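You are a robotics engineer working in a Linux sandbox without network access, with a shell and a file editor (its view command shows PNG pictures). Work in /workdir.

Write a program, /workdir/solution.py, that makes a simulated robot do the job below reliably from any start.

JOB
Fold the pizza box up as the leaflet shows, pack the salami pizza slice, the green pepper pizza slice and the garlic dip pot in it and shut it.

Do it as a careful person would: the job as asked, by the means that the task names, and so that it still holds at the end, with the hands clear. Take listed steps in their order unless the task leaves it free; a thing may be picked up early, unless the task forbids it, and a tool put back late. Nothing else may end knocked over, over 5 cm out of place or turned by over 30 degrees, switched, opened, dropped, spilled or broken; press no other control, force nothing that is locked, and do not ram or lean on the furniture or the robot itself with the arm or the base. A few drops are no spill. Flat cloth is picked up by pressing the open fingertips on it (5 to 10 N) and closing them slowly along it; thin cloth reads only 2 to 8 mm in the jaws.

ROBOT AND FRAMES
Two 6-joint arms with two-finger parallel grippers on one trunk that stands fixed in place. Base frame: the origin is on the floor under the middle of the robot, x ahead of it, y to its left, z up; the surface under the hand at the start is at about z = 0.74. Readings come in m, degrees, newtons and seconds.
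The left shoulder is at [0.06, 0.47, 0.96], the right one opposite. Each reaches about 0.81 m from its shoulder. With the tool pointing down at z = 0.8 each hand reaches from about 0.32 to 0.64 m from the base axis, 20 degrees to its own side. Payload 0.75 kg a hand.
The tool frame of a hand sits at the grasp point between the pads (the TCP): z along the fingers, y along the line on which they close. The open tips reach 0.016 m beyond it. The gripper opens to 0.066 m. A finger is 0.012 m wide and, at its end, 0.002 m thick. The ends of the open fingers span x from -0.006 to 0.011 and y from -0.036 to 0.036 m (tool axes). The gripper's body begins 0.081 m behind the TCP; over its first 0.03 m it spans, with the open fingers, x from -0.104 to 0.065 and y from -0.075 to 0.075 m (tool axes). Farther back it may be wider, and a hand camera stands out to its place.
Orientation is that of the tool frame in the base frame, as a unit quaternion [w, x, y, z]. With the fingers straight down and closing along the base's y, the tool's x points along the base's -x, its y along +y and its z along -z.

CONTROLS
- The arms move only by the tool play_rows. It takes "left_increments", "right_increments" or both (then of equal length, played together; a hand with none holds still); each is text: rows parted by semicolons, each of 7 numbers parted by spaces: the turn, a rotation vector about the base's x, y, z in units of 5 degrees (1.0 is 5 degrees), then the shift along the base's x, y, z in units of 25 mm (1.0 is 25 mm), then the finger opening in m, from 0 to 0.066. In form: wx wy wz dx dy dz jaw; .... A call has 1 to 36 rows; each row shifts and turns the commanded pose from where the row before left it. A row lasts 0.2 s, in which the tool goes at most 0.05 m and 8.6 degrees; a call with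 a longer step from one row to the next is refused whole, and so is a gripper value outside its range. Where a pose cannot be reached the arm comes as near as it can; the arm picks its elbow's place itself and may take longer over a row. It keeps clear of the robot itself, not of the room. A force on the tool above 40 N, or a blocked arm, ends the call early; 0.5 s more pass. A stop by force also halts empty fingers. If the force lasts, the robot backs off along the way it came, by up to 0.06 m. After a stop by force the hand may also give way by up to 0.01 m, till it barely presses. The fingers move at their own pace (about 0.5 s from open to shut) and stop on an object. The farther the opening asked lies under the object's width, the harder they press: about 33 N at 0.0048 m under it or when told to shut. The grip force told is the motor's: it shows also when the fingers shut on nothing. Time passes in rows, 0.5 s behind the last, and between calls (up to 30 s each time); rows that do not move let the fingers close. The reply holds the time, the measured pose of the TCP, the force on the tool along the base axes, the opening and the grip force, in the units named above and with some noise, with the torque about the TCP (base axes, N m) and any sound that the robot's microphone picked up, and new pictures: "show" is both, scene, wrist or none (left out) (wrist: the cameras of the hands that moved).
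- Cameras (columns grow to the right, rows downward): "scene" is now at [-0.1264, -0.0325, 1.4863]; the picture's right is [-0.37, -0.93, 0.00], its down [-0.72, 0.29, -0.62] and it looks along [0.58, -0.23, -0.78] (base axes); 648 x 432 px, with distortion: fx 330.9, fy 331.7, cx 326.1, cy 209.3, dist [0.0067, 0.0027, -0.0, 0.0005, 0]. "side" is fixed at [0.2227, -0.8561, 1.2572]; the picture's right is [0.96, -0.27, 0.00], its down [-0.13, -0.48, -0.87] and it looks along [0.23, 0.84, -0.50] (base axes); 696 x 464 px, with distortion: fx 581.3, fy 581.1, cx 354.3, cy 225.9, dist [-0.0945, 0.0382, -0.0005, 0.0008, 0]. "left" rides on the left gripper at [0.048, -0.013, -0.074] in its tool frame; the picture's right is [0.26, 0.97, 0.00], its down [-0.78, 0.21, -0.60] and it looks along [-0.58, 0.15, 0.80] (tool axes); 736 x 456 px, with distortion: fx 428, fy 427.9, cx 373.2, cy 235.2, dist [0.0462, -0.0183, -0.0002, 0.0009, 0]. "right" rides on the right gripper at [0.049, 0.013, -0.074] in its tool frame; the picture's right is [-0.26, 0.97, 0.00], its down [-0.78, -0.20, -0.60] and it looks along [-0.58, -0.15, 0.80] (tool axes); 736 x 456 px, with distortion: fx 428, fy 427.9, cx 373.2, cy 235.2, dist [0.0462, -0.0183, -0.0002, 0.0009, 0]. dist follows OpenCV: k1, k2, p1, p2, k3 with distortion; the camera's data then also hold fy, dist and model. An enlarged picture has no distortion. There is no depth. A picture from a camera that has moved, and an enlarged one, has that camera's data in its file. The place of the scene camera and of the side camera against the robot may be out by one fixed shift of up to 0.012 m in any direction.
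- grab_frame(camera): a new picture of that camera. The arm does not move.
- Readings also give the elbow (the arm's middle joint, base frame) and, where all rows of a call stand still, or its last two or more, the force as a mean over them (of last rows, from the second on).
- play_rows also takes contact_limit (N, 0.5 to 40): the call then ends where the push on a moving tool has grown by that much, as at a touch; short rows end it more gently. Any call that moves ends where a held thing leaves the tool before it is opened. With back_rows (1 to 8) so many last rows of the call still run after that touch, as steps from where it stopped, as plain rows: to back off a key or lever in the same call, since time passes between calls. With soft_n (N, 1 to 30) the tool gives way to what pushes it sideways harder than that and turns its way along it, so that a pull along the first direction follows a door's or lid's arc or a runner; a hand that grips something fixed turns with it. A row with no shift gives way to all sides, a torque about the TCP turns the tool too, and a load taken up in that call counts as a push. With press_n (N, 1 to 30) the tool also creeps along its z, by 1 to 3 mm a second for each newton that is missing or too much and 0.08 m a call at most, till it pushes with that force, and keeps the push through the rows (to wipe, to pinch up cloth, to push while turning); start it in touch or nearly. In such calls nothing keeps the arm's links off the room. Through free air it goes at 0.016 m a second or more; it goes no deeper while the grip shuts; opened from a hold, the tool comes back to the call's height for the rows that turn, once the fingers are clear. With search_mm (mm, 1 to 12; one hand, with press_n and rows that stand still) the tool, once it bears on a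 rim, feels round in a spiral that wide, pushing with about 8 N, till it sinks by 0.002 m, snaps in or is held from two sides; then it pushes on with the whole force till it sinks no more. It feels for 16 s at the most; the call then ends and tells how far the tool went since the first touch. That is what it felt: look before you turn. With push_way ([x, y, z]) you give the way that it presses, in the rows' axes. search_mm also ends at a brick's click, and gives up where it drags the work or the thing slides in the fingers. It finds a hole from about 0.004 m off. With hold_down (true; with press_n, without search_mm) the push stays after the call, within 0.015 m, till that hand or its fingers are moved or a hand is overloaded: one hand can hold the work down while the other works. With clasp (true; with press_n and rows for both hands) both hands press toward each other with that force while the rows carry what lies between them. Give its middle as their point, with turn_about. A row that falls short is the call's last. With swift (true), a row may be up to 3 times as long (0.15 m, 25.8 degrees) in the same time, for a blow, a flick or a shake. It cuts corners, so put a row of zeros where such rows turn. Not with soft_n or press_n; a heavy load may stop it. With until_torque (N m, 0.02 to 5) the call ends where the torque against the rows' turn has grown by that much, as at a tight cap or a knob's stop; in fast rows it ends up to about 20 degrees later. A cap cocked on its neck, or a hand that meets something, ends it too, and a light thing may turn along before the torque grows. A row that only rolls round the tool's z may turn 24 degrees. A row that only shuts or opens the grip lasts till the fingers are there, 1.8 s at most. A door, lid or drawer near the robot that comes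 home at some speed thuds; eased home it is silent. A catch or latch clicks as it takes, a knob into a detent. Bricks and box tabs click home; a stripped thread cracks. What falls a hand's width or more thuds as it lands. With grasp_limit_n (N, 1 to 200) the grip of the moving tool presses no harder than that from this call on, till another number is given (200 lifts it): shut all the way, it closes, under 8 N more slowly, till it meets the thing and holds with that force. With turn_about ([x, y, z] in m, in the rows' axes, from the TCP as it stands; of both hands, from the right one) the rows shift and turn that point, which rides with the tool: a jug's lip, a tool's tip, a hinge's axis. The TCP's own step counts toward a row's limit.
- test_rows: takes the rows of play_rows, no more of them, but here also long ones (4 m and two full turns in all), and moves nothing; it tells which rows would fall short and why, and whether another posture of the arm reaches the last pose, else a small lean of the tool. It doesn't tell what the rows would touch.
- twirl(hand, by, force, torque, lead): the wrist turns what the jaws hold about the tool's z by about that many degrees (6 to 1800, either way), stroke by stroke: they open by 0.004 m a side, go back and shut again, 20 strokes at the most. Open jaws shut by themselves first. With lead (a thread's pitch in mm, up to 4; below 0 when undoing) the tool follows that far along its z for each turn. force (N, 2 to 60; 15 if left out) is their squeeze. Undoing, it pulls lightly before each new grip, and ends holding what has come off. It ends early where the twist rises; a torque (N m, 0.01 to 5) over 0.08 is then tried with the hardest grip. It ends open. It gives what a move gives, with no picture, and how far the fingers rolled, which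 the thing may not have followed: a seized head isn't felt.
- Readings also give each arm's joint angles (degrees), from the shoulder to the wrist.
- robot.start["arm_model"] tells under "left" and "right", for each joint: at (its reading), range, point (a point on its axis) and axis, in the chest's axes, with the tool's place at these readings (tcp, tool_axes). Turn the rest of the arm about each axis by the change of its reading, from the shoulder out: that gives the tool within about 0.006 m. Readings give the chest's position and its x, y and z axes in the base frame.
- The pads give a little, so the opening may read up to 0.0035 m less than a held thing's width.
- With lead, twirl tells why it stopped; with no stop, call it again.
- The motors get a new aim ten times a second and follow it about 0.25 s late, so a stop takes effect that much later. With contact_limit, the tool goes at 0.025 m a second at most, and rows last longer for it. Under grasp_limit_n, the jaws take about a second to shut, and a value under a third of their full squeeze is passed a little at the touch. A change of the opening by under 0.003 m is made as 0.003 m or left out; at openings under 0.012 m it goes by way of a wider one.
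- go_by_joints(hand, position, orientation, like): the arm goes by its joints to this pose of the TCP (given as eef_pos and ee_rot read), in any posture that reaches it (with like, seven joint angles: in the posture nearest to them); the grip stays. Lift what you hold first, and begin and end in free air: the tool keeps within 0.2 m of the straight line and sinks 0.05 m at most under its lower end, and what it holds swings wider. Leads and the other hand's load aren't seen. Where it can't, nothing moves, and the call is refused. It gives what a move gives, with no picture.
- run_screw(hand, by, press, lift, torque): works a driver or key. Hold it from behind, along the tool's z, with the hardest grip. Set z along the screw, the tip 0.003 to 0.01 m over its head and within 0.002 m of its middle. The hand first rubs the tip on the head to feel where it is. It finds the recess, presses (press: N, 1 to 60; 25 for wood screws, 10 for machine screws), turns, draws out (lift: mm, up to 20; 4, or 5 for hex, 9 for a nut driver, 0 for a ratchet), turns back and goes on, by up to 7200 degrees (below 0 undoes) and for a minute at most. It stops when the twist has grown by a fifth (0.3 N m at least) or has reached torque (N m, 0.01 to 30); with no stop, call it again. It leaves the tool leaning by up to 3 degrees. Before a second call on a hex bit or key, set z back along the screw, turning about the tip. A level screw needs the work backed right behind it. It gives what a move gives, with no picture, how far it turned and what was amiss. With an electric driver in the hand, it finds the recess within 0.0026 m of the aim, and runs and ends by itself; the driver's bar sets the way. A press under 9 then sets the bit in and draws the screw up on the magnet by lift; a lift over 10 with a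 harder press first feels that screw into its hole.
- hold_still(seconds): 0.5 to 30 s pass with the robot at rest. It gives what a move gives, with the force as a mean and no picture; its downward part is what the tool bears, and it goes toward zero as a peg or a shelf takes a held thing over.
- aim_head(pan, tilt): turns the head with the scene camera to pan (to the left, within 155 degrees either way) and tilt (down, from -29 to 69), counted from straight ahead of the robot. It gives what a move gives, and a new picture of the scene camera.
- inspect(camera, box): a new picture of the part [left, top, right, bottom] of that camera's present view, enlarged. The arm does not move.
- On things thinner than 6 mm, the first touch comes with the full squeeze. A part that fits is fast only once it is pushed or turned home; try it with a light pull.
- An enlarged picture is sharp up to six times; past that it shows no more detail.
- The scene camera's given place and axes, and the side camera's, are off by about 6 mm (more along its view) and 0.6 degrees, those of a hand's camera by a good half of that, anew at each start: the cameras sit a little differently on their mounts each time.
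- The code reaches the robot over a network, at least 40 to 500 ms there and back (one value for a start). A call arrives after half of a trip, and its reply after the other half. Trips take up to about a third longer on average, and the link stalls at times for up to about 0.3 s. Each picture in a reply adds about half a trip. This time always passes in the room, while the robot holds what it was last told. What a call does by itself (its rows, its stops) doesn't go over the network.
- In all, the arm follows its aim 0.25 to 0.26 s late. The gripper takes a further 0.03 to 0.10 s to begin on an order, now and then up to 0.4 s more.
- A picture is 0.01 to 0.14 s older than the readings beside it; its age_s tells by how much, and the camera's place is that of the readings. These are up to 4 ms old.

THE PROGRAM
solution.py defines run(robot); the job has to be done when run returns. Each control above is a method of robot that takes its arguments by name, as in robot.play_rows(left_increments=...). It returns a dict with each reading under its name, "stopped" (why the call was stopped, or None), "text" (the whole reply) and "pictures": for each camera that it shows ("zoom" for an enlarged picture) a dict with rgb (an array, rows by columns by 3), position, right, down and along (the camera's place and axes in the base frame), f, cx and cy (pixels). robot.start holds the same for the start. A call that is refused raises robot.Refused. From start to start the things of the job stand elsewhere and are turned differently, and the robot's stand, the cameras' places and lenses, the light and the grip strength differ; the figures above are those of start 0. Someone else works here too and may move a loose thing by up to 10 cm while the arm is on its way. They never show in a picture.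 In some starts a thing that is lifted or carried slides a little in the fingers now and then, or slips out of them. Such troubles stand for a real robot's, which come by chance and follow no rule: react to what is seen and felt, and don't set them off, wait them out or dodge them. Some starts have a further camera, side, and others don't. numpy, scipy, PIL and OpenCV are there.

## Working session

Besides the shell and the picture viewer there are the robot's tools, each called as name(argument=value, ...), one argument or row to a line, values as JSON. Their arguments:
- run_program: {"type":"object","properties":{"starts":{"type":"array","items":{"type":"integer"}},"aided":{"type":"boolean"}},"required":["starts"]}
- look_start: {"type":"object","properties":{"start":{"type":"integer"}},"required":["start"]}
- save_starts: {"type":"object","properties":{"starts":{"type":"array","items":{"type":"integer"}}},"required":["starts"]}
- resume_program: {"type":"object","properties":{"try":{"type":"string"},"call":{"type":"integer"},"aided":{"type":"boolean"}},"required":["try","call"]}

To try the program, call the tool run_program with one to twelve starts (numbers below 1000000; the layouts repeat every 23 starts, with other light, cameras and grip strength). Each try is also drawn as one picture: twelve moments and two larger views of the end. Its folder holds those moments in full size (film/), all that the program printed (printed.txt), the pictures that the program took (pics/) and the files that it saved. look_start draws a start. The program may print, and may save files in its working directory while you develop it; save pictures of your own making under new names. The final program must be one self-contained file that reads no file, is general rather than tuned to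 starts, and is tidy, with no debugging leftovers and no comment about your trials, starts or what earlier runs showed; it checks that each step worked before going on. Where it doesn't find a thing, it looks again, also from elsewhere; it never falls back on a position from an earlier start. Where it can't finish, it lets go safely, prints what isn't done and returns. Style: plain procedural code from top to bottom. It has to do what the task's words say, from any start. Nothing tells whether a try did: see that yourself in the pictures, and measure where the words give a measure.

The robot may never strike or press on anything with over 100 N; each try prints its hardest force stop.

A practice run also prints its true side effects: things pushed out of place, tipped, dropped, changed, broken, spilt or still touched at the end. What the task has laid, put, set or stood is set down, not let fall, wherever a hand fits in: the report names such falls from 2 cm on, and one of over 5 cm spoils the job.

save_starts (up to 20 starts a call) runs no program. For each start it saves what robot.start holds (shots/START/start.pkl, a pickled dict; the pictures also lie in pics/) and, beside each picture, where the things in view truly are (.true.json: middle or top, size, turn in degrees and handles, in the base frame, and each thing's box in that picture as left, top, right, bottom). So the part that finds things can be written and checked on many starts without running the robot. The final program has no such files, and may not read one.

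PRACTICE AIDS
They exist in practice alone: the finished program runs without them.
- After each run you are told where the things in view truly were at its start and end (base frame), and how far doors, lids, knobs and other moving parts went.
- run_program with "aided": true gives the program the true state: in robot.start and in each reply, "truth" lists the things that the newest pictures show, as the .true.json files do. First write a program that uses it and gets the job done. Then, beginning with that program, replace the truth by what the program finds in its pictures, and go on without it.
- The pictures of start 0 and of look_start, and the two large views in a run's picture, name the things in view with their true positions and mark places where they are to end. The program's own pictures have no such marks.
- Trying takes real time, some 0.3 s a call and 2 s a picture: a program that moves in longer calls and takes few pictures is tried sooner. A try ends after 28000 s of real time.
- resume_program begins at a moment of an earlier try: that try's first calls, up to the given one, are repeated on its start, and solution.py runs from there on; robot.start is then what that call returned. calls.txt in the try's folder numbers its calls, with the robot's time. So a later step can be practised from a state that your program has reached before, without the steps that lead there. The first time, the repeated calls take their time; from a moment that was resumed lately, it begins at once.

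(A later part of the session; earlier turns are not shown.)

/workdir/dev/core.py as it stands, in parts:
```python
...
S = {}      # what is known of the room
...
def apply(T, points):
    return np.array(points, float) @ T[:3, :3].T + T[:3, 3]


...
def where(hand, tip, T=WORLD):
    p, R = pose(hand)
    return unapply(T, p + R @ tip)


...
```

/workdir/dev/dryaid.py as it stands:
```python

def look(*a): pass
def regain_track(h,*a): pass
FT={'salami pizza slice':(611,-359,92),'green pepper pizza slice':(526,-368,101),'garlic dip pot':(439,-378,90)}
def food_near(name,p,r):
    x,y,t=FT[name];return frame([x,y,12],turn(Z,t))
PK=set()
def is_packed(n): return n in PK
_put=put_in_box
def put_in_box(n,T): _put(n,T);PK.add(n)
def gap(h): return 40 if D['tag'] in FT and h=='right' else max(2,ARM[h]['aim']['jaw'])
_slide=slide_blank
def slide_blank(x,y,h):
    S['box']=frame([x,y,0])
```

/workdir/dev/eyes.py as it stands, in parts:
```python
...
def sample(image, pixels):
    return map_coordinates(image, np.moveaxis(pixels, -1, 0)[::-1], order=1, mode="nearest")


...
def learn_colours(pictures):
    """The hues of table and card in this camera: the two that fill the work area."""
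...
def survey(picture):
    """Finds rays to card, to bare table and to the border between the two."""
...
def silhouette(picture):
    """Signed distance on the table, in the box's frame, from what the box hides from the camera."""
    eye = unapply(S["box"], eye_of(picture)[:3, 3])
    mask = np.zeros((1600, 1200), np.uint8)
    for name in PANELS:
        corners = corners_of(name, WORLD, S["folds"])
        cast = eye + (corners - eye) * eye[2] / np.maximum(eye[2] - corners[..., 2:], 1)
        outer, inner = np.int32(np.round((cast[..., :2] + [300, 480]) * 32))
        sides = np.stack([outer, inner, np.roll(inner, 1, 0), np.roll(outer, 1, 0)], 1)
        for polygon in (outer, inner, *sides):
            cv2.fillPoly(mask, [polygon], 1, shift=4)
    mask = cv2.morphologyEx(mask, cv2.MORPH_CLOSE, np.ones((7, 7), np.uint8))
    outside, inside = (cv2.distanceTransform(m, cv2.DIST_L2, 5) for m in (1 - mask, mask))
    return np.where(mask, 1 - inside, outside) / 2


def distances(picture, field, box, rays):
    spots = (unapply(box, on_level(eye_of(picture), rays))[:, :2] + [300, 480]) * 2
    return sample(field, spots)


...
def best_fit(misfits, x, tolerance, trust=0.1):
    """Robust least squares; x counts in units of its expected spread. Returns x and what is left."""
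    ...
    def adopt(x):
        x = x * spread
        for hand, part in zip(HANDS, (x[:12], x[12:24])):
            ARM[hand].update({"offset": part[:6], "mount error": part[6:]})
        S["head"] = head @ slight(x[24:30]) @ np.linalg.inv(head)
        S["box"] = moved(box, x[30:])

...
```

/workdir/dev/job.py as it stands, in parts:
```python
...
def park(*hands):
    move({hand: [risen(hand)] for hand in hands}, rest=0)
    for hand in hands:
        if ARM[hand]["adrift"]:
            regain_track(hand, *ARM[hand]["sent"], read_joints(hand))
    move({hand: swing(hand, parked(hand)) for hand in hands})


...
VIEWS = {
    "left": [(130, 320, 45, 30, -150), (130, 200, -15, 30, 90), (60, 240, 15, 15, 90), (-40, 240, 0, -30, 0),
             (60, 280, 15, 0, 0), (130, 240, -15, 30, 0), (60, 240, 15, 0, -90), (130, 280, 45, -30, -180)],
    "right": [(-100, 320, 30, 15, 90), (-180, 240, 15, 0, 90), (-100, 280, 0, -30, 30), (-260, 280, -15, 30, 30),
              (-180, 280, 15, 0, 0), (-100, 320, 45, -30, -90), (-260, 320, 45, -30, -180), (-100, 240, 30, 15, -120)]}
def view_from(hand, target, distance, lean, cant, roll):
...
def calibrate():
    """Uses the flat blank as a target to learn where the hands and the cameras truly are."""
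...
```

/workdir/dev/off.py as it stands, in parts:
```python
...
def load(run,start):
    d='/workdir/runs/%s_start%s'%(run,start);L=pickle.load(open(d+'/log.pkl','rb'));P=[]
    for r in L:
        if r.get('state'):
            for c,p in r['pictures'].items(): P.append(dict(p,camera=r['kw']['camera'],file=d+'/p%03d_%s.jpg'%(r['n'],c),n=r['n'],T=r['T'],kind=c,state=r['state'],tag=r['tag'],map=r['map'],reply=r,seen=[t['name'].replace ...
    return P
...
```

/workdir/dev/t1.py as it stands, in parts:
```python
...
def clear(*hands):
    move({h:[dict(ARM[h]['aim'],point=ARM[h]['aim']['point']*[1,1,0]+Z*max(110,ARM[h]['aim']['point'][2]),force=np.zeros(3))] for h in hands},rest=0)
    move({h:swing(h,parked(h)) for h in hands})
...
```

```bash
cd /workdir; ls -la runs/051_start68; cat runs/051_start68/printed.txt | tail -30; cut -c1-200 runs/051_start68/calls.txt | tail -15; ls runs/051_start68/pics | tail
```

```text
total 1376
drwxr-xr-x   4 agent agent    4096 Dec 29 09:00 .
drwxr-xr-x 114 agent agent    4096 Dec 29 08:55 ..
-rw-r--r--   1 agent agent     846 Jan  1  1970 calls.txt
drwxr-xr-x   2 agent agent    4096 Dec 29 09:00 film
-rw-r--r--   1 agent agent 1321508 Jan  1  1970 film.png
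drwxr-xr-x   2 agent agent    4096 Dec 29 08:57 pics
-rw-r--r--   1 agent agent       0 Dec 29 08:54 printed.txt
-rw-r--r--   1 agent agent   61732 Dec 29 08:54 solution.py
28 64.8 s grab_frame
29 68.7 s play_rows
30 68.9 s grab_frame
31 72.8 s play_rows
32 73.0 s grab_frame
33 76.2 s play_rows
34 76.5 s grab_frame
35 82.0 s play_rows
36 82.2 s grab_frame
37 87.0 s play_rows
38 87.2 s grab_frame
39 92.3 s play_rows
40 92.5 s grab_frame
41 93.5 s play_rows
42 99.3 s play_rows
041_right.json
041_right.png
044_right.json
044_right.png
047_right.json
047_right.png
049_right.json
049_right.png
053_right.json
053_right.png
```

View /workdir/runs/051_start68/film.png

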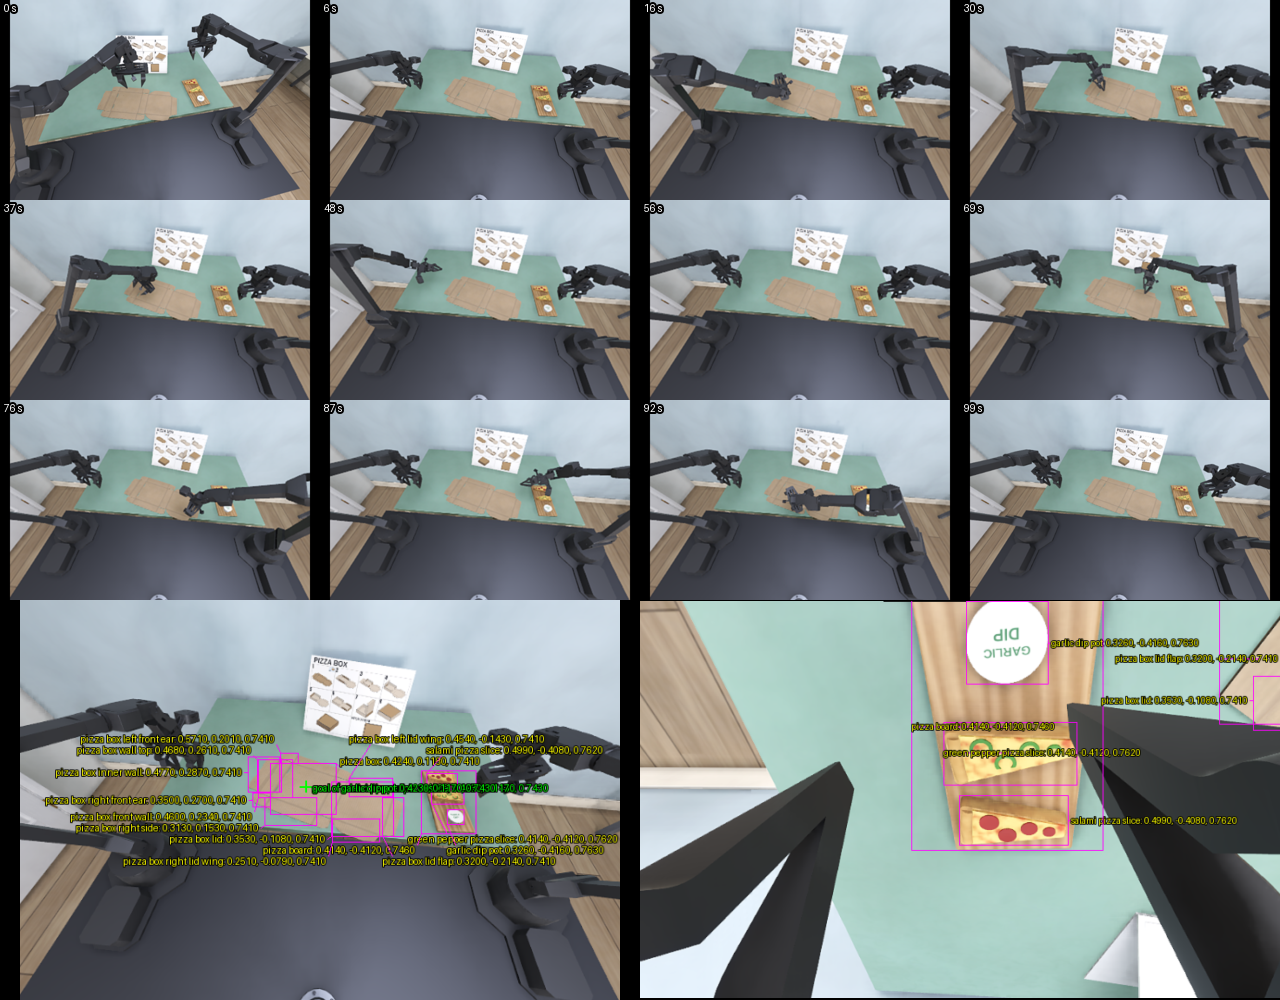

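```bash
cd /workdir; free -m; nproc; cat /sys/fs/cgroup/memory.max /sys/fs/cgroup/memory.peak /sys/fs/cgroup/memory.events 2>&1 | head -12; dmesg 2>/dev/null | tail -5; ls -la --time-style=full-iso runs/051_start68/pics | tail -40 | awk '{print $7,$9}' | grep png; cat runs/051_start68/pics/053_right.json | head -c 900; echo; cat dev/off.py | head -40; cat dev/dry.py | head -60; for s in 69 70 71; do sed -n 41,45p runs/051_start$s/calls.txt; done
```

```text
               total        used        free      shared  buff/cache   available
Mem:            3984         348        3672          13         176        3636
Swap:              0           0           0
2
cat: /sys/fs/cgroup/memory.max: No such file or directory
cat: /sys/fs/cgroup/memory.peak: No such file or directory
cat: /sys/fs/cgroup/memory.events: No such file or directory
00:00:00.000000000 000_side.png
00:00:00.000000000 003_scene.png
00:00:00.000000000 004_scene.png
00:00:00.000000000 005_zoom.png
00:00:00.000000000 009_left.png
00:00:00.000000000 012_left.png
00:00:00.000000000 014_left.png
00:00:00.000000000 017_left.png
00:00:00.000000000 019_left.png
00:00:00.000000000 022_left.png
00:00:00.000000000 024_left.png
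00:00:00.000000000 028_left.png
00:00:00.000000000 034_right.png
00:00:00.000000000 036_right.png
00:00:00.000000000 039_right.png
00:00:00.000000000 041_right.png
00:00:00.000000000 044_right.png
00:00:00.000000000 047_right.png
00:00:00.000000000 049_right.png
00:00:00.000000000 053_right.png
{"position": [0.2544, 0.1083, 0.9175], "right": [0.8307, 0.1917, 0.5227], "down": [-0.0264, -0.9243, 0.3808], "along": [0.556, -0.3301, -0.7628], "f": 428.0, "cx": 373.2, "cy": 235.2, "fy": 427.9, "dist": [0.0462, -0.0183, -0.0002, 0.0009, 0], "model": "radial", "age_s": 0.019}
# offline helpers: load the pictures of a run
import pickle,glob,sys,time
for f in('core','eyes'): exec(open('/workdir/dev/%s.py'%f).read())
np.set_printoptions(precision=1,suppress=True,linewidth=200)
sys.path.insert(0,'/workdir');from mont import mont
TN={'far side':'left side','near side':'right side','far front ear':'left front ear','near front ear':'right front ear','far back ear':'left back ear','near back ear':'right back ear','far wing':'left lid wing','near wing':'right lid wing','flap':'lid flap'}
def load(run,start):
    d='/workdir/runs/%s_start%s'%(run,start);L=pickle.load(open(d+'/log.pkl','rb'));P=[]
    for r in L:
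        if r.get('state'):
            for c,p in r['pictures'].items(): P.append(dict(p,camera=r['kw']['camera'],file=d+'/p%03d_%s.jpg'%(r['n'],c),n=r['n'],T=r['T'],kind=c,state=r['state'],tag=r['tag'],map=r['map'],reply=r,seen=[t['name'].replace('pizza box ','') for t in r.get('truth',[])]))
    return P
def enter(p):
    s,a,*_=pickle.loads(p['state']);S.clear();S.update(s);ARM.update(a);cam=p['camera']
    return develop(dict(p,rgb=cv2.imread(p['file'])[:,:,::-1],joints=read_joints(cam) if cam in HANDS else None))
def tbox(T):
    t=T['pizza box'];c=np.array(t['centre'])*1000;c[2]=0;return frame(c,turn(Z,t['yaw']-180))
def tfolds(T): return {p:T.get(TN.get(p,p),{}).get('now',0) for p in PANELS}
def truth(p): S['box']=p['map']@tbox(p['T']);S['folds']=tfolds(p['T'])
def xyt(B): return np.r_[B[:2,3],turn_of(B[:3,:3])[2]]
def draw(p,sc=1):
    im=cv2.resize(p['rgb'][:,:,::-1],None,fx=sc,fy=sc,interpolation=cv2.INTER_CUBIC)
    for n in PANELS:
        c=corners_of(n,S['box'],S['folds'])[1];c=np.vstack([np.linspace(a,b,12) for a,b in zip(c,np.roll(c,-1,0))]);z=unapply(eye_of(p),c);c=c[z[:,2]>0.6*np.linalg.norm(z,axis=1)]
        if len(c):
            for u in pixels_of(p,c): cv2.circle(im,tuple(np.int32((u+.5)*sc)),1,(255,0,0),-1)
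    return im
# dry run of solution.py's main with ideal arms: reach, joint limits, clearances
import sys,os,pickle,numpy as np
from scipy.spatial import cKDTree
os.makedirs('/tmp/dry',exist_ok=True);os.chdir('/tmp/dry')
g={};exec(open('/workdir/solution.py').read(),g);globals().update({k:v for k,v in g.items() if not k.startswith('__')})
st0=pickle.load(open('/workdir/shots/15/start.pkl','rb'))
def boxpts(x,y,z,d=8):
    a=[np.linspace(lo,hi,max(2,int((hi-lo)/d)+1)) for lo,hi in(x,y,z)];P=np.array(np.meshgrid(*a)).reshape(3,-1).T
    return P[np.any([(P[:,i]==a[i][0])|(P[:,i]==a[i][-1]) for i in range(3)],0)]
BODY=np.vstack([boxpts((-30,30),(-75,75),(-105,-81)),boxpts((-110,-30),(-25,25),(-135,-81)),boxpts((40,65),(-20,20),(-90,-64)),boxpts((-30,30),(-30,30),(-230,-105),12)])
def fingers(j):
    o=[]
    for z in np.arange(16,-81,-4):
        t=min(1,(16-z)/48);w=6+16*t;th=2+19*t
        for s in(1,-1):
            for x in np.linspace(-w,w,5)+1: o+=[(x,s*(j/2+(16-z)*0.035),z),(x,s*(j/2+th),z)]
    return np.array(o)
def cloud(h,q,j):
    p,R,_=kinematics(h,q);m=ARM[h]['model'];w=p-R[:,2]*200
    Q=turn(unit(m['axis'][0]),q[0]-m['at'][0]);sh=np.array(m['point'][1])*1000
    e=S['chest']+sh+Q@turn(unit(m['axis'][1]),q[1]-m['at'][1])@(np.array(m['point'][3])*1000-sh)
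    return BODY@R.T+p,fingers(j)@R.T+p,np.linspace(e,w,20)
def paneld(P):
    best=(999,'')
    for n,(_,_,_,o) in PANELS.items():
        L=unapply(panel_frame(n,S['box'],S['folds']),P);o=np.array(o);lo=np.r_[o.min(0),0];hi=np.r_[o.max(0),3]
        best=min(best,(np.linalg.norm(np.maximum(0,np.maximum(lo-L,L-hi)),axis=1).min(),n))
    return best
REC={}
def row_for(h,w):
    q=solve_joints(h,tcp_of(w),w['R'],ARM[h]['q']);ARM[h]['q']=q;ARM[h]['aim']=w;REC.setdefault(h,[]).append((q,w));return ''
CUR={}
def control(name,**kw):
    if name!='play_rows': return dict(stopped=None,pictures={},text='')
    f=sys._getframe(1)
    while f.f_code.co_name in('move','go','settle','travel','work'): f=f.f_back
    f0=f.f_code.co_name
    n=max(map(len,REC.values()));hh=999;out={h:dict(lim=999,reach=0,tab=999,pan=(999,''),fin=(999,''),x=0,jump=0) for h in REC}
    for k in range(n):
        for h in REC:
            q,w=REC[h][k];CUR[h]=cloud(h,q,w['jaw']);o=out[h];rg=np.array(ARM[h]['model']['range'])[JOINTS]
            o['lim']=min(o['lim'],np.min(np.r_[q-rg[:,0],rg[:,1]-q]));o['reach']=max(o['reach'],np.linalg.norm(tcp_of(w)-w['R'][:,2]*200-S['chest']-[60,470*ARM[h]['side'],0]))
            B=CUR[h][0]
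            if '-t' in sys.argv and (B[B[:,0]<195,2]-90).min(initial=999)<10: b=B[B[:,0]<195];print(D['tag'],tcp_of(w),b[b[:,2].argmin()],w['R'][:,2],w['R'][:,0])
            o['tab']=min(o['tab'],B[:,2].min(),(B[B[:,0]<195,2]-90).min(initial=999));o['pan']=min(o['pan'],paneld(B));F=CUR[h][1];o['low']=min(o.get('low',99),F[:,2].min());F=F[F[:,2]>25]
            if f0 in('hold','let_go'): o['fin']=min(o['fin'],paneld(F))
            o['q4']=min(o.get('q4',99),q[4]);o['x']=max(o['x'],(B[:,0]-0.4*B[:,2]).max())
            if k: o['jump']=max(o['jump'],np.abs(q-REC[h][k-1][0]).max())
        if len(CUR)==2:
            a,b=[np.vstack(CUR[h][:2]) for h in HANDS];ta,tb=cKDTree(a),cKDTree(b)
            hh=min(hh,ta.query(b)[0].min(),ta.query(CUR['right'][2])[0].min()-30,tb.query(CUR['left'][2])[0].min()-30)
    f=sys._getframe(1)
    while f.f_code.co_name in('move','go','settle','travel','work'): f=f.f_back
    s=''
    for h,o in out.items():
        bad=[('lim %d'%o['lim'])*int(o['lim']<6),('reach %d'%o['reach'])*int(o['reach']>600),('tab %d'%o['tab'])*int(o['tab']<20),('pan %d %s'%o['pan'])*int(o['pan'][0]<15),('fin %d %s'%o['fin'])*int(o['fin'][0]<12),('x %d'%o['x'])*int(o['x']>595),('jump %d'%o['jump'])*int(o['jump']>20),('LOW %d'%o['low'])*int(o['low']<-5),('q4 %d'%o['q4'])*int(o['q4']<13)]
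        if any(bad) or VERB: s+=' | %s %s %s'%(h[0],' '.join(b for b in bad if b),np.round(ARM[h]['q']).astype(int))
        p,R,_=kinematics(h,ARM[h]['q']);x=Rotation.from_matrix(R).as_quat();r=S['reply'];q7=np.zeros(7);q7[JOINTS]=ARM[h]['q']
        r.update({h+'_eef_pos':(p+Z*TABLE)/1000,h+'_ee_rot':[x[3],*x[:3]],h+'_joint angles':q7,h+'_finger_gap':max(2,ARM[h]['aim']['jaw'])/1000})
    if (s or hh<15) and D.setdefault("np",[]).append(1) is None and len(D["np"])<(400 if VERB else 100): print(D['tag'],f.f_code.co_name,f.f_lineno-OFF,'hh %d'%hh,s)
41 91.2 s play_rows
42 97.2 s play_rows
43 127.4 s inspect
44 132.4 s play_rows
45 134.2 s play_rows
41 92.2 s play_rows
42 98.2 s play_rows
43 128.4 s inspect
44 133.4 s play_rows
45 135.3 s play_rows
41 97.2 s play_rows
42 102.9 s play_rows
43 103.2 s inspect
44 112.2 s play_rows
45 114.8 s play_rows
```

```bash
cd /workdir; ls runs | tail -26 | tr '\n' ' '; ls runs/050_start57 | head -20 | tr '\n' ' '; cat dev/hooks.py | head -70
```

```text
048_start40 049_start40 050_start49 050_start57 050_start58 050_start59 050_start60 050_start61 050_start62 050_start63 050_start64 050_start65 050_start66 050_start67 051_start68 051_start69 051_start70 051_start71 051_start72 051_start73 051_start74 051_start75 051_start76 051_start77 051_start78 051_start79 calls.txt film film.png log.pkl log.txt mark_calibrate.pkl mark_end.pkl mark_fold_ears.pkl mark_fold_front.pkl mark_fold_lid_edges.pkl mark_fold_sides.pkl mark_pack_food.pkl mark_shut_lid.pkl p003_scene.jpg p004_scene.jpg p005_zoom.jpg p008_left.jpg p010_left.jpg p012_left.jpg p014_left.jpg 
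# ------------------------------------------------------------ development hooks
import pickle, base64, zlib, traceback, sys
np.set_printoptions(precision=1,suppress=True,linewidth=200)
D=dict(n=0,T={},log=[],tag='',map=np.eye(4))
FPS=['front wall','wall top','inner wall','far front ear','near front ear','far side','near side']
LPS=['back wall','lid','far wing','near wing','flap']
TN={'far side':'left side','near side':'right side','far front ear':'left front ear','near front ear':'right front ear','far back ear':'left back ear','near back ear':'right back ear','far wing':'left lid wing','near wing':'right lid wing','flap':'lid flap'}
def note(*a):
    with open('log.txt','a') as f: print(D['n'],*a,file=f)
def xyt(B): return np.r_[B[:2,3],turn_of(B[:3,:3])[2]]
_control=control
def control(name,**kw):
    before=state() if name in('inspect','grab_frame') else None
    r=_control(name,**kw); D['n']+=1
    if 'truth' in r: D['T'].update({t['name'].replace('pizza box ',''):t for t in r['truth']})
    if 'truth' in r: D['seen']=[t['name'].replace('pizza box ','') for t in r['truth']]
    d={k:v for k,v in r.items() if k not in('pictures','arm_model')}
    d['pictures']={c:{k:v for k,v in p.items() if k!='rgb'} for c,p in r.get('pictures',{}).items()}
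    for c,p in r.get('pictures',{}).items(): cv2.imwrite('p%03d_%s.jpg'%(D['n'],c),p['rgb'][:,:,::-1],[1,96])
    d.update(n=D['n'],name=name,kw=kw,state=before,tag=D['tag'],aim={h:ARM[h]['aim'] for h in HANDS},T=dict(D['T']),map=D['map'])
    D['log'].append(d)
    if r.get('stopped'): note('STOP',r['stopped'][:70])
    for l in r['text'].split('\n'):
        if any(w in l for w in('sound','heard','short','click','thud','reach','itself')): note('>>',l[:200])
    return r
def state():
    s={k:v for k,v in S.items() if k!='robot' and not k.startswith('_')}
    s['reply']={k:v for k,v in S['reply'].items() if k not in('pictures','truth','text','arm_model')}
    if 'overview' in s: s['overview']={k:v for k,v in s['overview'].items() if k not in('rgb','hue','light','areas','border')}
    return pickle.dumps((s,ARM,D['n'],D['T'],D['map']))
def mark(name):
    open('mark_%s.pkl'%name,'wb').write(state()); note('MARK',name)
def true_folds(T=None):
    return {p:(T or D['T']).get(TN.get(p,p),{}).get('now',0) for p in PANELS}
def true_box(T=None,M=None):
    T=T or D['T'];t=T['pizza box'];c=np.array(t['centre'])*1000;c[2]=0
    return (D['map'] if M is None else M)@frame(c,turn(Z,t['yaw']-180))
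def st(tag,hand,T=None,parts=()):
    if 'dry' in D: return
    T=S['box'] if T is None else T;a=ARM[hand]['aim'];Q=T[:3,:3].T;extra=[]
    if D['T']:
        t=D['T']['pizza box'];f=true_folds();b=np.linalg.inv(S['box'])@true_box()
        extra=['box %.0f %.0f %.0f'%tuple(xyt(b)),'tilt %d'%t['tilt'] if t['tilt'] else '',*[str(f[p])+('' if TN.get(p,p) in D.get('seen',[]) else '?') for p in parts]]
    note(tag,hand[0],where(hand,a['tip'],T),'F',np.round(Q@S['reply'][hand+'_ft_force']).astype(int),'gap %.1f'%gap(hand),*extra)
def rep(tag,name,T):
    if 'dry' in D: return
    st(tag,'right',T)
    if D['T']: t=D['T'][name];note('  ',unapply(true_box(),apply(D['map'],np.array(t['centre'])*1000-Z*TABLE)),t['yaw'],t['tilt'],S['reply']['right_gripper_force'])
def peek():
    if 'dry' not in D: close_up(all_corners())
def run(robot):
    if RESUME:
        s,a,D['n'],D['T'],D['map']=pickle.loads(zlib.decompress(base64.b64decode(RESUME)));S.update(s);S.setdefault('way back',[]);ARM.update(a);S['robot']=robot
    else:
        wake(robot);D['T'].update({t['name'].replace('pizza box ',''):t for t in robot.start.get('truth',[])})
    try: main()
    except Trouble as e: note('TROUBLE',e);print('TROUBLE',e)
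    except Exception: note('CRASH',traceback.format_exc());print(traceback.format_exc())
    finally:
        note('END',{k:v for k,v in true_folds().items() if abs(v)>1})
        pickle.dump(D['log'],open('log.pkl','wb'))
def main():
    names=[f.__name__ for _,f in STEPS]
    for _,f in STEPS[names.index(FROM) if FROM else 0:]:
        D['tag']=f.__name__;mark(f.__name__);f()
        if f is calibrate and D['T'] and 'dry' not in D:
            ns=[n for n in PANELS if TN.get(n,n) in D['T'] and n in('lid','flap','inner wall','front wall','back wall','wall top')]
            v=np.array(D['T']['inner wall']['centre'])-D['T']['lid flap']['centre'];c=np.array(D['T']['pizza box']['centre'])*[1000,1000,0]
            D['map']=S['box']@np.linalg.inv(frame(c,turn(Z,np.degrees(np.arctan2(-v[0],v[1])))))
```

```bash
cd /workdir/dev; cat > memtest.py <<'E'
# replays the logged replies of a try through calibrate() and tells the memory peak
import sys,pickle,resource,time
g={};exec(open(sys.argv[1]).read(),g);np=g['np'];cv2=g['cv2']
d='/workdir/runs/050_start57'
rss=lambda:resource.getrusage(0).ru_maxrss//1024
print('imports',rss())
L=pickle.load(open(d+'/log.pkl','rb'))[:44];print('with log',rss())
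s,a,*_=pickle.load(open(d+'/mark_calibrate.pkl','rb'));g['S'].update(s);g['ARM'].update(a)
class R:
    k=0
    def __getattr__(s,name):
        def call(**kw):
            r=dict(L[R.k]);R.k+=1;assert r['name']==name,(R.k,name,r['name'])
            r['pictures']={c:dict(p,rgb=cv2.imread(d+'/p%03d_%s.jpg'%(r['n'],c))[:,:,::-1]) for c,p in r['pictures'].items()}
            return r
        return call
g['S']['robot']=R();t=time.process_time();g['calibrate']()
print('peak',rss(),'cpu %.1f'%(time.process_time()-t),R.k);print(g['S']['box'][:2,3],g['ARM']['left']['offset'],g['ARM']['right']['offset'])
E
python3 memtest.py ../solution.py; grep -n -B2 -A24 '^def fit_robot' eyes.py; grep -n -A28 '^def calibrate' job.py
```

```text
imports 95
with log 111
peak 528 cpu 32.1 43
[427.05428697  88.55489221] [ 0.25366242  0.19366598 -0.28548896 -0.9947956  -0.21533049  1.86006405] [ 0.68427073  0.05919569  0.24450442 -1.51334944 -2.21559285  1.43042903]
202-
203-
204:def fit_robot(pictures):
205-    """Fits the joints' offsets, the cameras' mounts and the blank's place to all the pictures at once."""
206-    spread = np.r_[np.tile([0.8, 0.5, 0.5, 2.5, 2, 2.5] + [3.5] * 3 + [0.35] * 3, 2), [10] * 3, [0.6] * 3, 30, 30, 5]
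207-    box, head = S["box"], frame(told_place(S["overview"])[:3, 3])
208-
209-    def adopt(x):
210-        x = x * spread
211-        for hand, part in zip(HANDS, (x[:12], x[12:24])):
212-            ARM[hand].update({"offset": part[:6], "mount error": part[6:]})
213-        S["head"] = head @ slight(x[24:30]) @ np.linalg.inv(head)
214-        S["box"] = moved(box, x[30:])
215-
216-    def misfits(x):
217-        adopt(x)
218-        return np.concatenate([misfit(p, f, S["box"], tolerance) for p, f in zip(pictures, fields)])
219-
220-    x = np.zeros(len(spread))
221-    for tolerance in (25, 8, 3, 1):
222-        fields = [silhouette(picture) for picture in pictures]
223-        x = best_fit(misfits, x, tolerance, trust=1 if tolerance > 4 else 0.15)[0]
224-        adopt(x)
225-
226-
227-def sketch(picture, folds):
228-    """Which panel each pixel would show with these folds; 0 where there is none."""
128:def calibrate():
129-    """Uses the flat blank as a target to learn where the hands and the cameras truly are."""
130-    for hand in HANDS:
131-        w = parked(hand)
132-        regain_track(hand, tcp_of(w), w["R"], posture_for(hand, w))
133-        take_stock(hand)
134-    for pan, tilt in [(5, 55), (-5, 52), (12, 57)]:
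135-        control("aim_head", pan=pan, tilt=tilt)
136-        S.update(head=WORLD, overview=photo("scene"))
137-        pictures = [find_blank()]
138-        note('found',agreement(pictures[0],8))
139-        if agreement(pictures[0], 8) < 0.5:
140-            continue
141-        for hand in HANDS:
142-            views = [view_from(hand, apply(S["box"], y * Y), *how) for y, *how in VIEWS[hand]]
143-            park(hand)
144-            learn_colours(views)
145-            pictures += map(survey, views)
146-        fit_robot(pictures)
147-        for hand in HANDS:
148-            take_stock(hand)
149-        pictures.append(survey(close_up(all_corners(), 40)))
150-        shares = [agreement(picture) for picture in pictures]
151-        note('cal',xyt(S['box']),ARM['left']['offset'],ARM['right']['offset'],np.round(shares,2)*100)
152-        if min(shares[0], shares[-1], np.median(shares[1:9]), np.median(shares[9:])) > 0.7:
153-            return
154-    raise Trouble("the flat blank was not found")
155-
156-
```

```bash
cd /workdir/dev; cp eyes.py eyes_b.py.bak; cp job.py job_c.py.bak; cp ../solution.py solution_051.py.bak
grep -n 'silhouette(\|sample(' core.py eyes.py job.py | cut -c1-170
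python3 - <<'E'
e=open('eyes.py').read()
def sub(s,a,b):
    assert s.count(a)==1,a; return s.replace(a,b)
e=sub(e,'''    return map_coordinates(image, np.moveaxis(pixels, -1, 0)[::-1], order=1, mode="nearest")''',
'''    return map_coordinates(image, np.moveaxis(pixels, -1, 0)[::-1], output=float, order=1, mode="nearest")''')
e=sub(e,'''    """Signed distance on the table, in the box's frame, from what the box hides from the camera."""''',
'''    """Signed distance on the table (in 1/32 mm), in the box's frame, from what the box hides from the camera."""''')
e=sub(e,'''    return np.where(mask, 1 - inside, outside) / 2''','''    return np.int16(np.round(np.where(mask, 1 - inside, outside) * 16))''')
e=sub(e,'''    return sample(field, spots)''','''    return sample(field, spots) / 32''')
e=sub(e,'''        x = best_fit(misfits, x, tolerance, trust=1 if tolerance > 4 else 0.15)[0]
        adopt(x)
''','''        x = best_fit(misfits, x, tolerance, trust=1 if tolerance > 4 else 0.15)[0]
        adopt(x)
        fields.clear()
''')
open('eyes.py','w').write(e)
j=open('job.py').read()
j=sub(j,'''            views = [view_from(hand, apply(S["box"], y * Y), *how) for y, *how in VIEWS[hand]]
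            park(hand)
            learn_colours(views)
            pictures += map(survey, views)
''','''            pictures += survey_blank(hand)
''')
j=sub(j,'''def calibrate():''','''def survey_blank(hand):
    """A hand camera's views of the blank, surveyed; their pixels are dropped to save memory."""
    views = [view_from(hand, apply(S["box"], y * Y), *how) for y, *how in VIEWS[hand]]
    park(hand)
    learn_colours(views)
    return [{key: value for key, value in survey(dict(view)).items() if key not in ("rgb", "hue", "light", "kind")}
            for view in views]


def calibrate():''')
open('job.py','w').write(j)
E
python3 finalize.py; python3 memtest.py ../solution.py
```

```text
eyes.py:46:def sample(image, pixels):
eyes.py:112:    border = border[(sample(kind, border + 7 * inward) > 0.9) & (sample(kind, border - 5 * inward) < -0.9)]
eyes.py:130:def silhouette(picture):
eyes.py:148:    return sample(field, spots)
eyes.py:178:    off = np.abs(distances(picture, silhouette(picture), S["box"], picture["border"]))
eyes.py:184:        field, box, spread = silhouette(picture), S["box"], np.array([20, 20, 8])
eyes.py:222:        fields = [silhouette(picture) for picture in pictures]
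unused globals set()
undefined set()
long [] lines 1515
imports 96
with log 112
peak 224 cpu 25.1 43
[427.0568239   88.55635897] [ 0.25335199  0.19334993 -0.28517415 -0.9947812  -0.21550722  1.8557671 ] [ 0.68405988  0.05886984  0.24466669 -1.5133257  -2.21569467  1.43988283]
```

View /workdir/runs/051_start77/film.png

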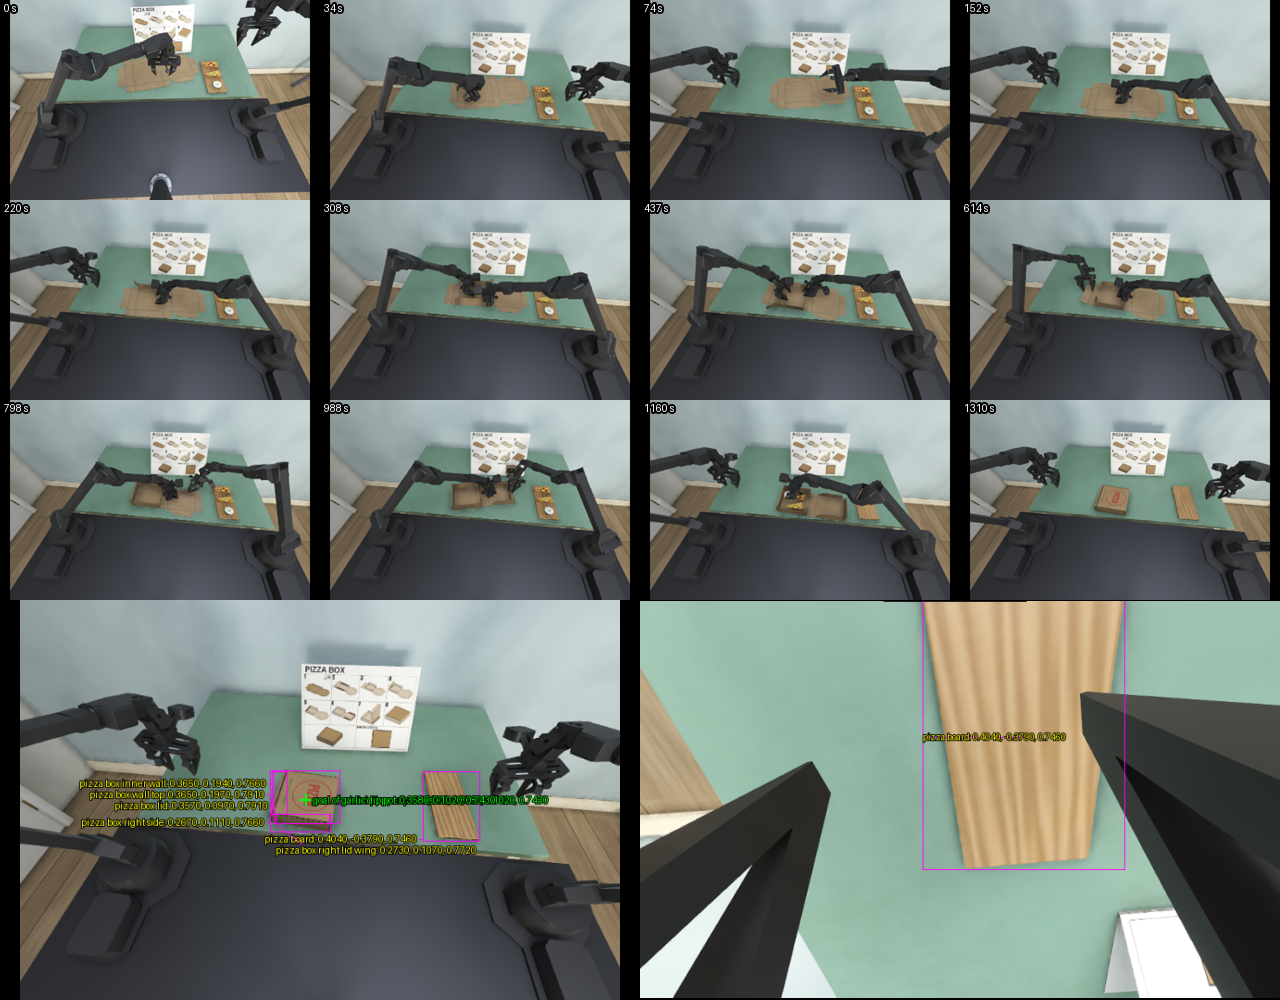

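```bash
cd /workdir; ls runs/051_start77/film | tr '\n' ' '; python3 - <<'E'
import glob,cv2,numpy as np
ims=[]
for d in sorted(glob.glob('/workdir/runs/051_*'))[1:]:
    f=sorted(glob.glob(d+'/pics/*_zoom.png'))[-1]
    im=cv2.imread(f);s=320/im.shape[1];im=cv2.resize(im,None,fx=s,fy=s,interpolation=cv2.INTER_AREA)
    c=np.zeros((230,320,3),np.uint8);h=min(230,im.shape[0]);c[:h]=im[:h];cv2.putText(c,d[-2:],(5,20),0,0.7,(0,0,255),2);ims.append(c)
ims+=[ims[0]*0]*(12-len(ims))
cv2.imwrite('m.png',np.vstack([np.hstack(ims[k:k+4]) for k in (0,4,8)]))
E
```

```text
00_0s.png 01_34s.png 02_74s.png 03_152s.png 04_220s.png 05_308s.png 06_437s.png 07_614s.png 08_798s.png 09_988s.png 10_1160s.png 11_1310s.png 
```

View /workdir/m.png

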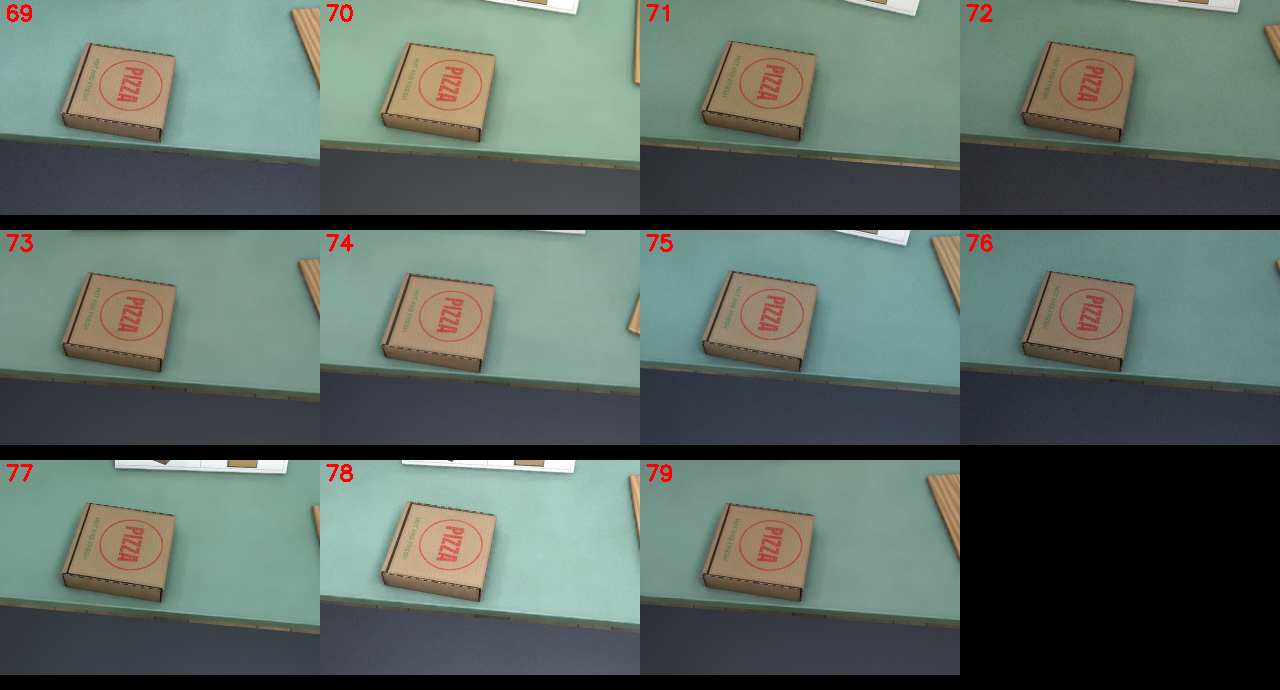

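run_program(
  starts=[80,81,82,83,84,85,86,87,88,89,90,91],
)

```text
start 80: the program ran to its end; ended at 1401 s after 586 calls; force stops 0; side effects: none; picture: runs/052_start80/film.png
truly, at the start (base frame, m): pizza box middle [0.424, 0.088, 0.741], turned 155.0 degrees; salami pizza slice middle [0.53, -0.399, 0.762], turned 94.0 degrees; pizza box inside top [0.424, 0.086, 0.743], turned 155.0 degrees; green pepper pizza slice middle [0.446, -0.412, 0.762], turned 103.0 degrees; garlic dip pot middle [0.359, -0.425, 0.763], turned -81.0 degrees; pizza box right back ear middle [0.269, 0.026, 0.741], turned to 0.0 degrees (shut 90.0, open 0.0); pizza box back wall middle [0.374, -0.022, 0.741], turned to -0.0 degrees (shut 90.0, open 0.0); pizza box right lid wing middle [0.228, -0.087, 0.741], turned to 0.0 degrees (shut 90.0, open 0.0); pizza box lid middle [0.326, -0.128, 0.741], turned to 0.0 degrees (shut 90.0, open 0.0); pizza box right side middle [0.319, 0.136, 0.741], turned to 0.0 degrees (shut 90.0, open 0.0); pizza board middle [0.446, -0.412, 0.746], turned -81.0 degrees; pizza box left back ear middle [0.48, -0.07, 0.741], turned to 0.0 degrees (shut 90.0, open 0.0); pizza box left lid wing middle [0.421, -0.175, 0.741], turned to 0.0 degrees (shut 90.0, open 0.0); pizza box lid flap middle [0.279, -0.229, 0.741], turned to 0.0 degrees (shut 90.0, open 0.0); pizza box left side middle [0.53, 0.04, 0.741], turned to 0.0 degrees (shut 90.0, open 0.0); pizza box right front ear middle [0.37, 0.248, 0.741], turned to -0.0 degrees (shut 90.0, open 0.0)
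truly, at the end (base frame, m): pizza box middle [0.352, 0.106, 0.741], turned 174.0 degrees; salami pizza slice middle [0.392, 0.085, 0.753], turned 69.0 degrees; pizza box inside top [0.352, 0.104, 0.743], turned 174.0 degrees; green pepper pizza slice middle [0.305, 0.091, 0.753], turned 98.0 degrees; garlic dip pot middle [0.355, 0.148, 0.754], turned -88.0 degrees; pizza board middle [0.446, -0.412, 0.746], turned -81.0 degrees; pizza box wall top middle [0.363, 0.199, 0.791], turned to 89.4 degrees (shut 90.0, open 0.0); pizza box right front ear middle [0.301, 0.205, 0.766], turned to 89.6 degrees (shut 90.0, open 0.0); pizza box front wall middle [0.363, 0.202, 0.766], turned to 89.4 degrees (shut 90.0, open 0.0); pizza box inner wall middle [0.362, 0.195, 0.766], turned to 89.7 degrees (shut 90.0, open 0.0); pizza box lid flap middle [0.362, 0.191, 0.768], turned to 86.5 degrees (shut 90.0, open 0.0); pizza box left front ear middle [0.424, 0.192, 0.766], turned to 89.6 degrees (shut 90.0, open 0.0); pizza box right side middle [0.261, 0.116, 0.766], turned to 90.0 degrees (shut 90.0, open 0.0); pizza box right lid wing middle [0.266, 0.111, 0.77], turned to 90.4 degrees (shut 90.0, open 0.0); pizza box lid middle [0.352, 0.099, 0.789], turned to 93.2 degrees (shut 90.0, open 0.0); pizza box left lid wing middle [0.436, 0.093, 0.77], turned to 98.4 degrees (shut 90.0, open 0.0)
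truly, parts that move: pizza box right back ear turns from 90 (shut) to 0 (open) degrees: 0 at the start, -65.1 to 165.2 on the way, 89.4 at the end; pizza box back wall turns from 90 (shut) to 0 (open) degrees: -0 at the start, -0.4 to 90.5 on the way, 87.5 at the end; pizza box right lid wing turns from 90 (shut) to 0 (open) degrees: 0 at the start, 0 to 164.4 on the way, 90.4 at the end; pizza box lid turns from 90 (shut) to 0 (open) degrees: 0 at the start, -2.9 to 93.2 on the way, 93.2 at the end; pizza box right side turns from 90 (shut) to 0 (open) degrees: 0 at the start, 0 to 158.4 on the way, 90 at the end; pizza box left back ear turns from 90 (shut) to 0 (open) degrees: 0 at the start, -61.7 to 168.5 on the way, 89.4 at the end; pizza box left lid wing turns from 90 (shut) to 0 (open) degrees: 0 at the start, 0 to 166.9 on the way, 98.4 at the end; pizza box lid flap turns from 90 (shut) to 0 (open) degrees: 0 at the start, 0 to 137.5 on the way, 86.5 at the end
The box is folded, packed and shut.

start 81: the program ran to its end; ended at 1239 s after 545 calls; force stops 0; side effects: none; picture: runs/052_start81/film.png
truly, at the start (base frame, m): pizza box middle [0.392, 0.131, 0.741], turned -179.0 degrees; salami pizza slice middle [0.501, -0.368, 0.762], turned 89.0 degrees; pizza box inside top [0.392, 0.129, 0.743], turned -179.0 degrees; green pepper pizza slice middle [0.416, -0.373, 0.762], turned 98.0 degrees; garlic dip pot middle [0.328, -0.379, 0.763], turned -86.0 degrees; pizza box back wall middle [0.393, 0.009, 0.741], turned to -0.0 degrees (shut 90.0, open 0.0); pizza box right back ear middle [0.277, 0.009, 0.741], turned to 0.0 degrees (shut 90.0, open 0.0); pizza box lid middle [0.395, -0.107, 0.741], turned to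 0.0 degrees (shut 90.0, open 0.0); pizza box right side middle [0.276, 0.129, 0.741], turned to 0.0 degrees (shut 90.0, open 0.0); pizza board middle [0.416, -0.373, 0.746], turned -86.0 degrees; pizza box right lid wing middle [0.288, -0.111, 0.741], turned to 0.0 degrees (shut 90.0, open 0.0); pizza box left back ear middle [0.509, 0.011, 0.741], turned to 0.0 degrees (shut 90.0, open 0.0); pizza box left side middle [0.508, 0.132, 0.741], turned to 0.0 degrees (shut 90.0, open 0.0); pizza box left lid wing middle [0.501, -0.109, 0.741], turned to 0.0 degrees (shut 90.0, open 0.0); pizza box lid flap middle [0.396, -0.218, 0.741], turned to 0.0 degrees (shut 90.0, open 0.0); pizza box front wall middle [0.391, 0.252, 0.741], turned to -0.0 degrees (shut 90.0, open 0.0)
truly, at the end (base frame, m): pizza box middle [0.353, 0.108, 0.741], turned 173.0 degrees; salami pizza slice middle [0.395, 0.089, 0.753], turned 68.0 degrees; pizza box inside top [0.353, 0.106, 0.743], turned 173.0 degrees; green pepper pizza slice middle [0.307, 0.1, 0.753], turned 96.0 degrees; garlic dip pot middle [0.358, 0.148, 0.754], turned -93.0 degrees; pizza board middle [0.416, -0.373, 0.746], turned -86.0 degrees; pizza box wall top middle [0.365, 0.2, 0.791], turned to 88.6 degrees (shut 90.0, open 0.0); pizza box right front ear middle [0.303, 0.208, 0.766], turned to 89.6 degrees (shut 90.0, open 0.0); pizza box front wall middle [0.365, 0.204, 0.766], turned to 89.4 degrees (shut 90.0, open 0.0); pizza box inner wall middle [0.364, 0.197, 0.767], turned to 90.6 degrees (shut 90.0, open 0.0); pizza box lid flap middle [0.364, 0.192, 0.769], turned to 86.8 degrees (shut 90.0, open 0.0); pizza box left front ear middle [0.426, 0.193, 0.766], turned to 89.6 degrees (shut 90.0, open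 0.0); pizza box right side middle [0.262, 0.119, 0.766], turned to 90.0 degrees (shut 90.0, open 0.0); pizza box right lid wing middle [0.267, 0.114, 0.771], turned to 91.3 degrees (shut 90.0, open 0.0); pizza box lid middle [0.352, 0.101, 0.79], turned to 92.8 degrees (shut 90.0, open 0.0); pizza box left lid wing middle [0.436, 0.093, 0.771], turned to 98.6 degrees (shut 90.0, open 0.0)
truly, parts that move: pizza box back wall turns from 90 (shut) to 0 (open) degrees: -0 at the start, -0.3 to 90.5 on the way, 87.5 at the end; pizza box right back ear turns from 90 (shut) to 0 (open) degrees: 0 at the start, -64.7 to 168.6 on the way, 89.5 at the end; pizza box lid turns from 90 (shut) to 0 (open) degrees: 0 at the start, -3.5 to 92.8 on the way, 92.8 at the end; pizza box right side turns from 90 (shut) to 0 (open) degrees: 0 at the start, 0 to 158.1 on the way, 90 at the end; pizza box right lid wing turns from 90 (shut) to 0 (open) degrees: 0 at the start, 0 to 165.9 on the way, 91.3 at the end; pizza box left back ear turns from 90 (shut) to 0 (open) degrees: 0 at the start, -77.3 to 167.9 on the way, 89.4 at the end; pizza box left side turns from 90 (shut) to 0 (open) degrees: 0 at the start, 0 to 160.6 on the way, 90.1 at the end; pizza box left lid wing turns from 90 (shut) to 0 (open) degrees: 0 at the start, 0 to 170 on the way, 98.6 at the end
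The box is folded, packed and shut.

start 82: the program ran to its end; ended at 1235 s after 557 calls; force stops 0; side effects: none; picture: runs/052_start82/film.png
truly, at the start (base frame, m): pizza box middle [0.444, 0.075, 0.741], turned 172.0 degrees; salami pizza slice middle [0.538, -0.413, 0.762], turned 88.0 degrees; pizza box inside top [0.444, 0.074, 0.743], turned 172.0 degrees; green pepper pizza slice middle [0.453, -0.417, 0.762], turned 97.0 degrees; garlic dip pot middle [0.365, -0.422, 0.763], turned -87.0 degrees; pizza board middle [0.453, -0.417, 0.746], turned -87.0 degrees; pizza box lid flap middle [0.394, -0.27, 0.741], turned to 0.0 degrees (shut 90.0, open 0.0); pizza box right back ear middle [0.312, -0.028, 0.741], turned to 0.0 degrees (shut 90.0, open 0.0); pizza box right side middle [0.329, 0.092, 0.741], turned to 0.0 degrees (shut 90.0, open 0.0); pizza box right lid wing middle [0.304, -0.147, 0.741], turned to 0.0 degrees (shut 90.0, open 0.0); pizza box back wall middle [0.427, -0.045, 0.741], turned to -0.0 degrees (shut 90.0, open 0.0); pizza box lid middle [0.41, -0.16, 0.741], turned to 0.0 degrees (shut 90.0, open 0.0); pizza box left lid wing middle [0.515, -0.178, 0.741], turned to 0.0 degrees (shut 90.0, open 0.0); pizza box right front ear middle [0.347, 0.213, 0.741], turned to -0.0 degrees (shut 90.0, open 0.0); pizza box left back ear middle [0.542, -0.061, 0.741], turned to 0.0 degrees (shut 90.0, open 0.0); pizza box front wall middle [0.462, 0.195, 0.741], turned to -0.0 degrees (shut 90.0, open 0.0)
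truly, at the end (base frame, m): pizza box middle [0.355, 0.104, 0.741], turned 174.0 degrees; salami pizza slice middle [0.396, 0.086, 0.753], turned 70.0 degrees; pizza box inside top [0.355, 0.102, 0.743], turned 174.0 degrees; green pepper pizza slice middle [0.31, 0.093, 0.753], turned 97.0 degrees; garlic dip pot middle [0.358, 0.143, 0.754], turned -92.0 degrees; pizza board middle [0.453, -0.417, 0.746], turned -87.0 degrees; pizza box wall top middle [0.365, 0.197, 0.791], turned to 89.9 degrees (shut 90.0, open 0.0); pizza box right front ear middle [0.303, 0.203, 0.766], turned to 89.6 degrees (shut 90.0, open 0.0); pizza box front wall middle [0.365, 0.2, 0.766], turned to 89.4 degrees (shut 90.0, open 0.0); pizza box inner wall middle [0.364, 0.193, 0.766], turned to 89.3 degrees (shut 90.0, open 0.0); pizza box lid flap middle [0.364, 0.188, 0.764], turned to 85.7 degrees (shut 90.0, open 0.0); pizza box left front ear middle [0.426, 0.19, 0.766], turned to 89.6 degrees (shut 90.0, open 0.0); pizza box right side middle [0.264, 0.113, 0.766], turned to 89.9 degrees (shut 90.0, open 0.0); pizza box right lid wing middle [0.27, 0.108, 0.768], turned to 96.9 degrees (shut 90.0, open 0.0); pizza box lid middle [0.354, 0.097, 0.787], turned to 94.1 degrees (shut 90.0, open 0.0); pizza box left lid wing middle [0.438, 0.091, 0.768], turned to 98.2 degrees (shut 90.0, open 0.0)
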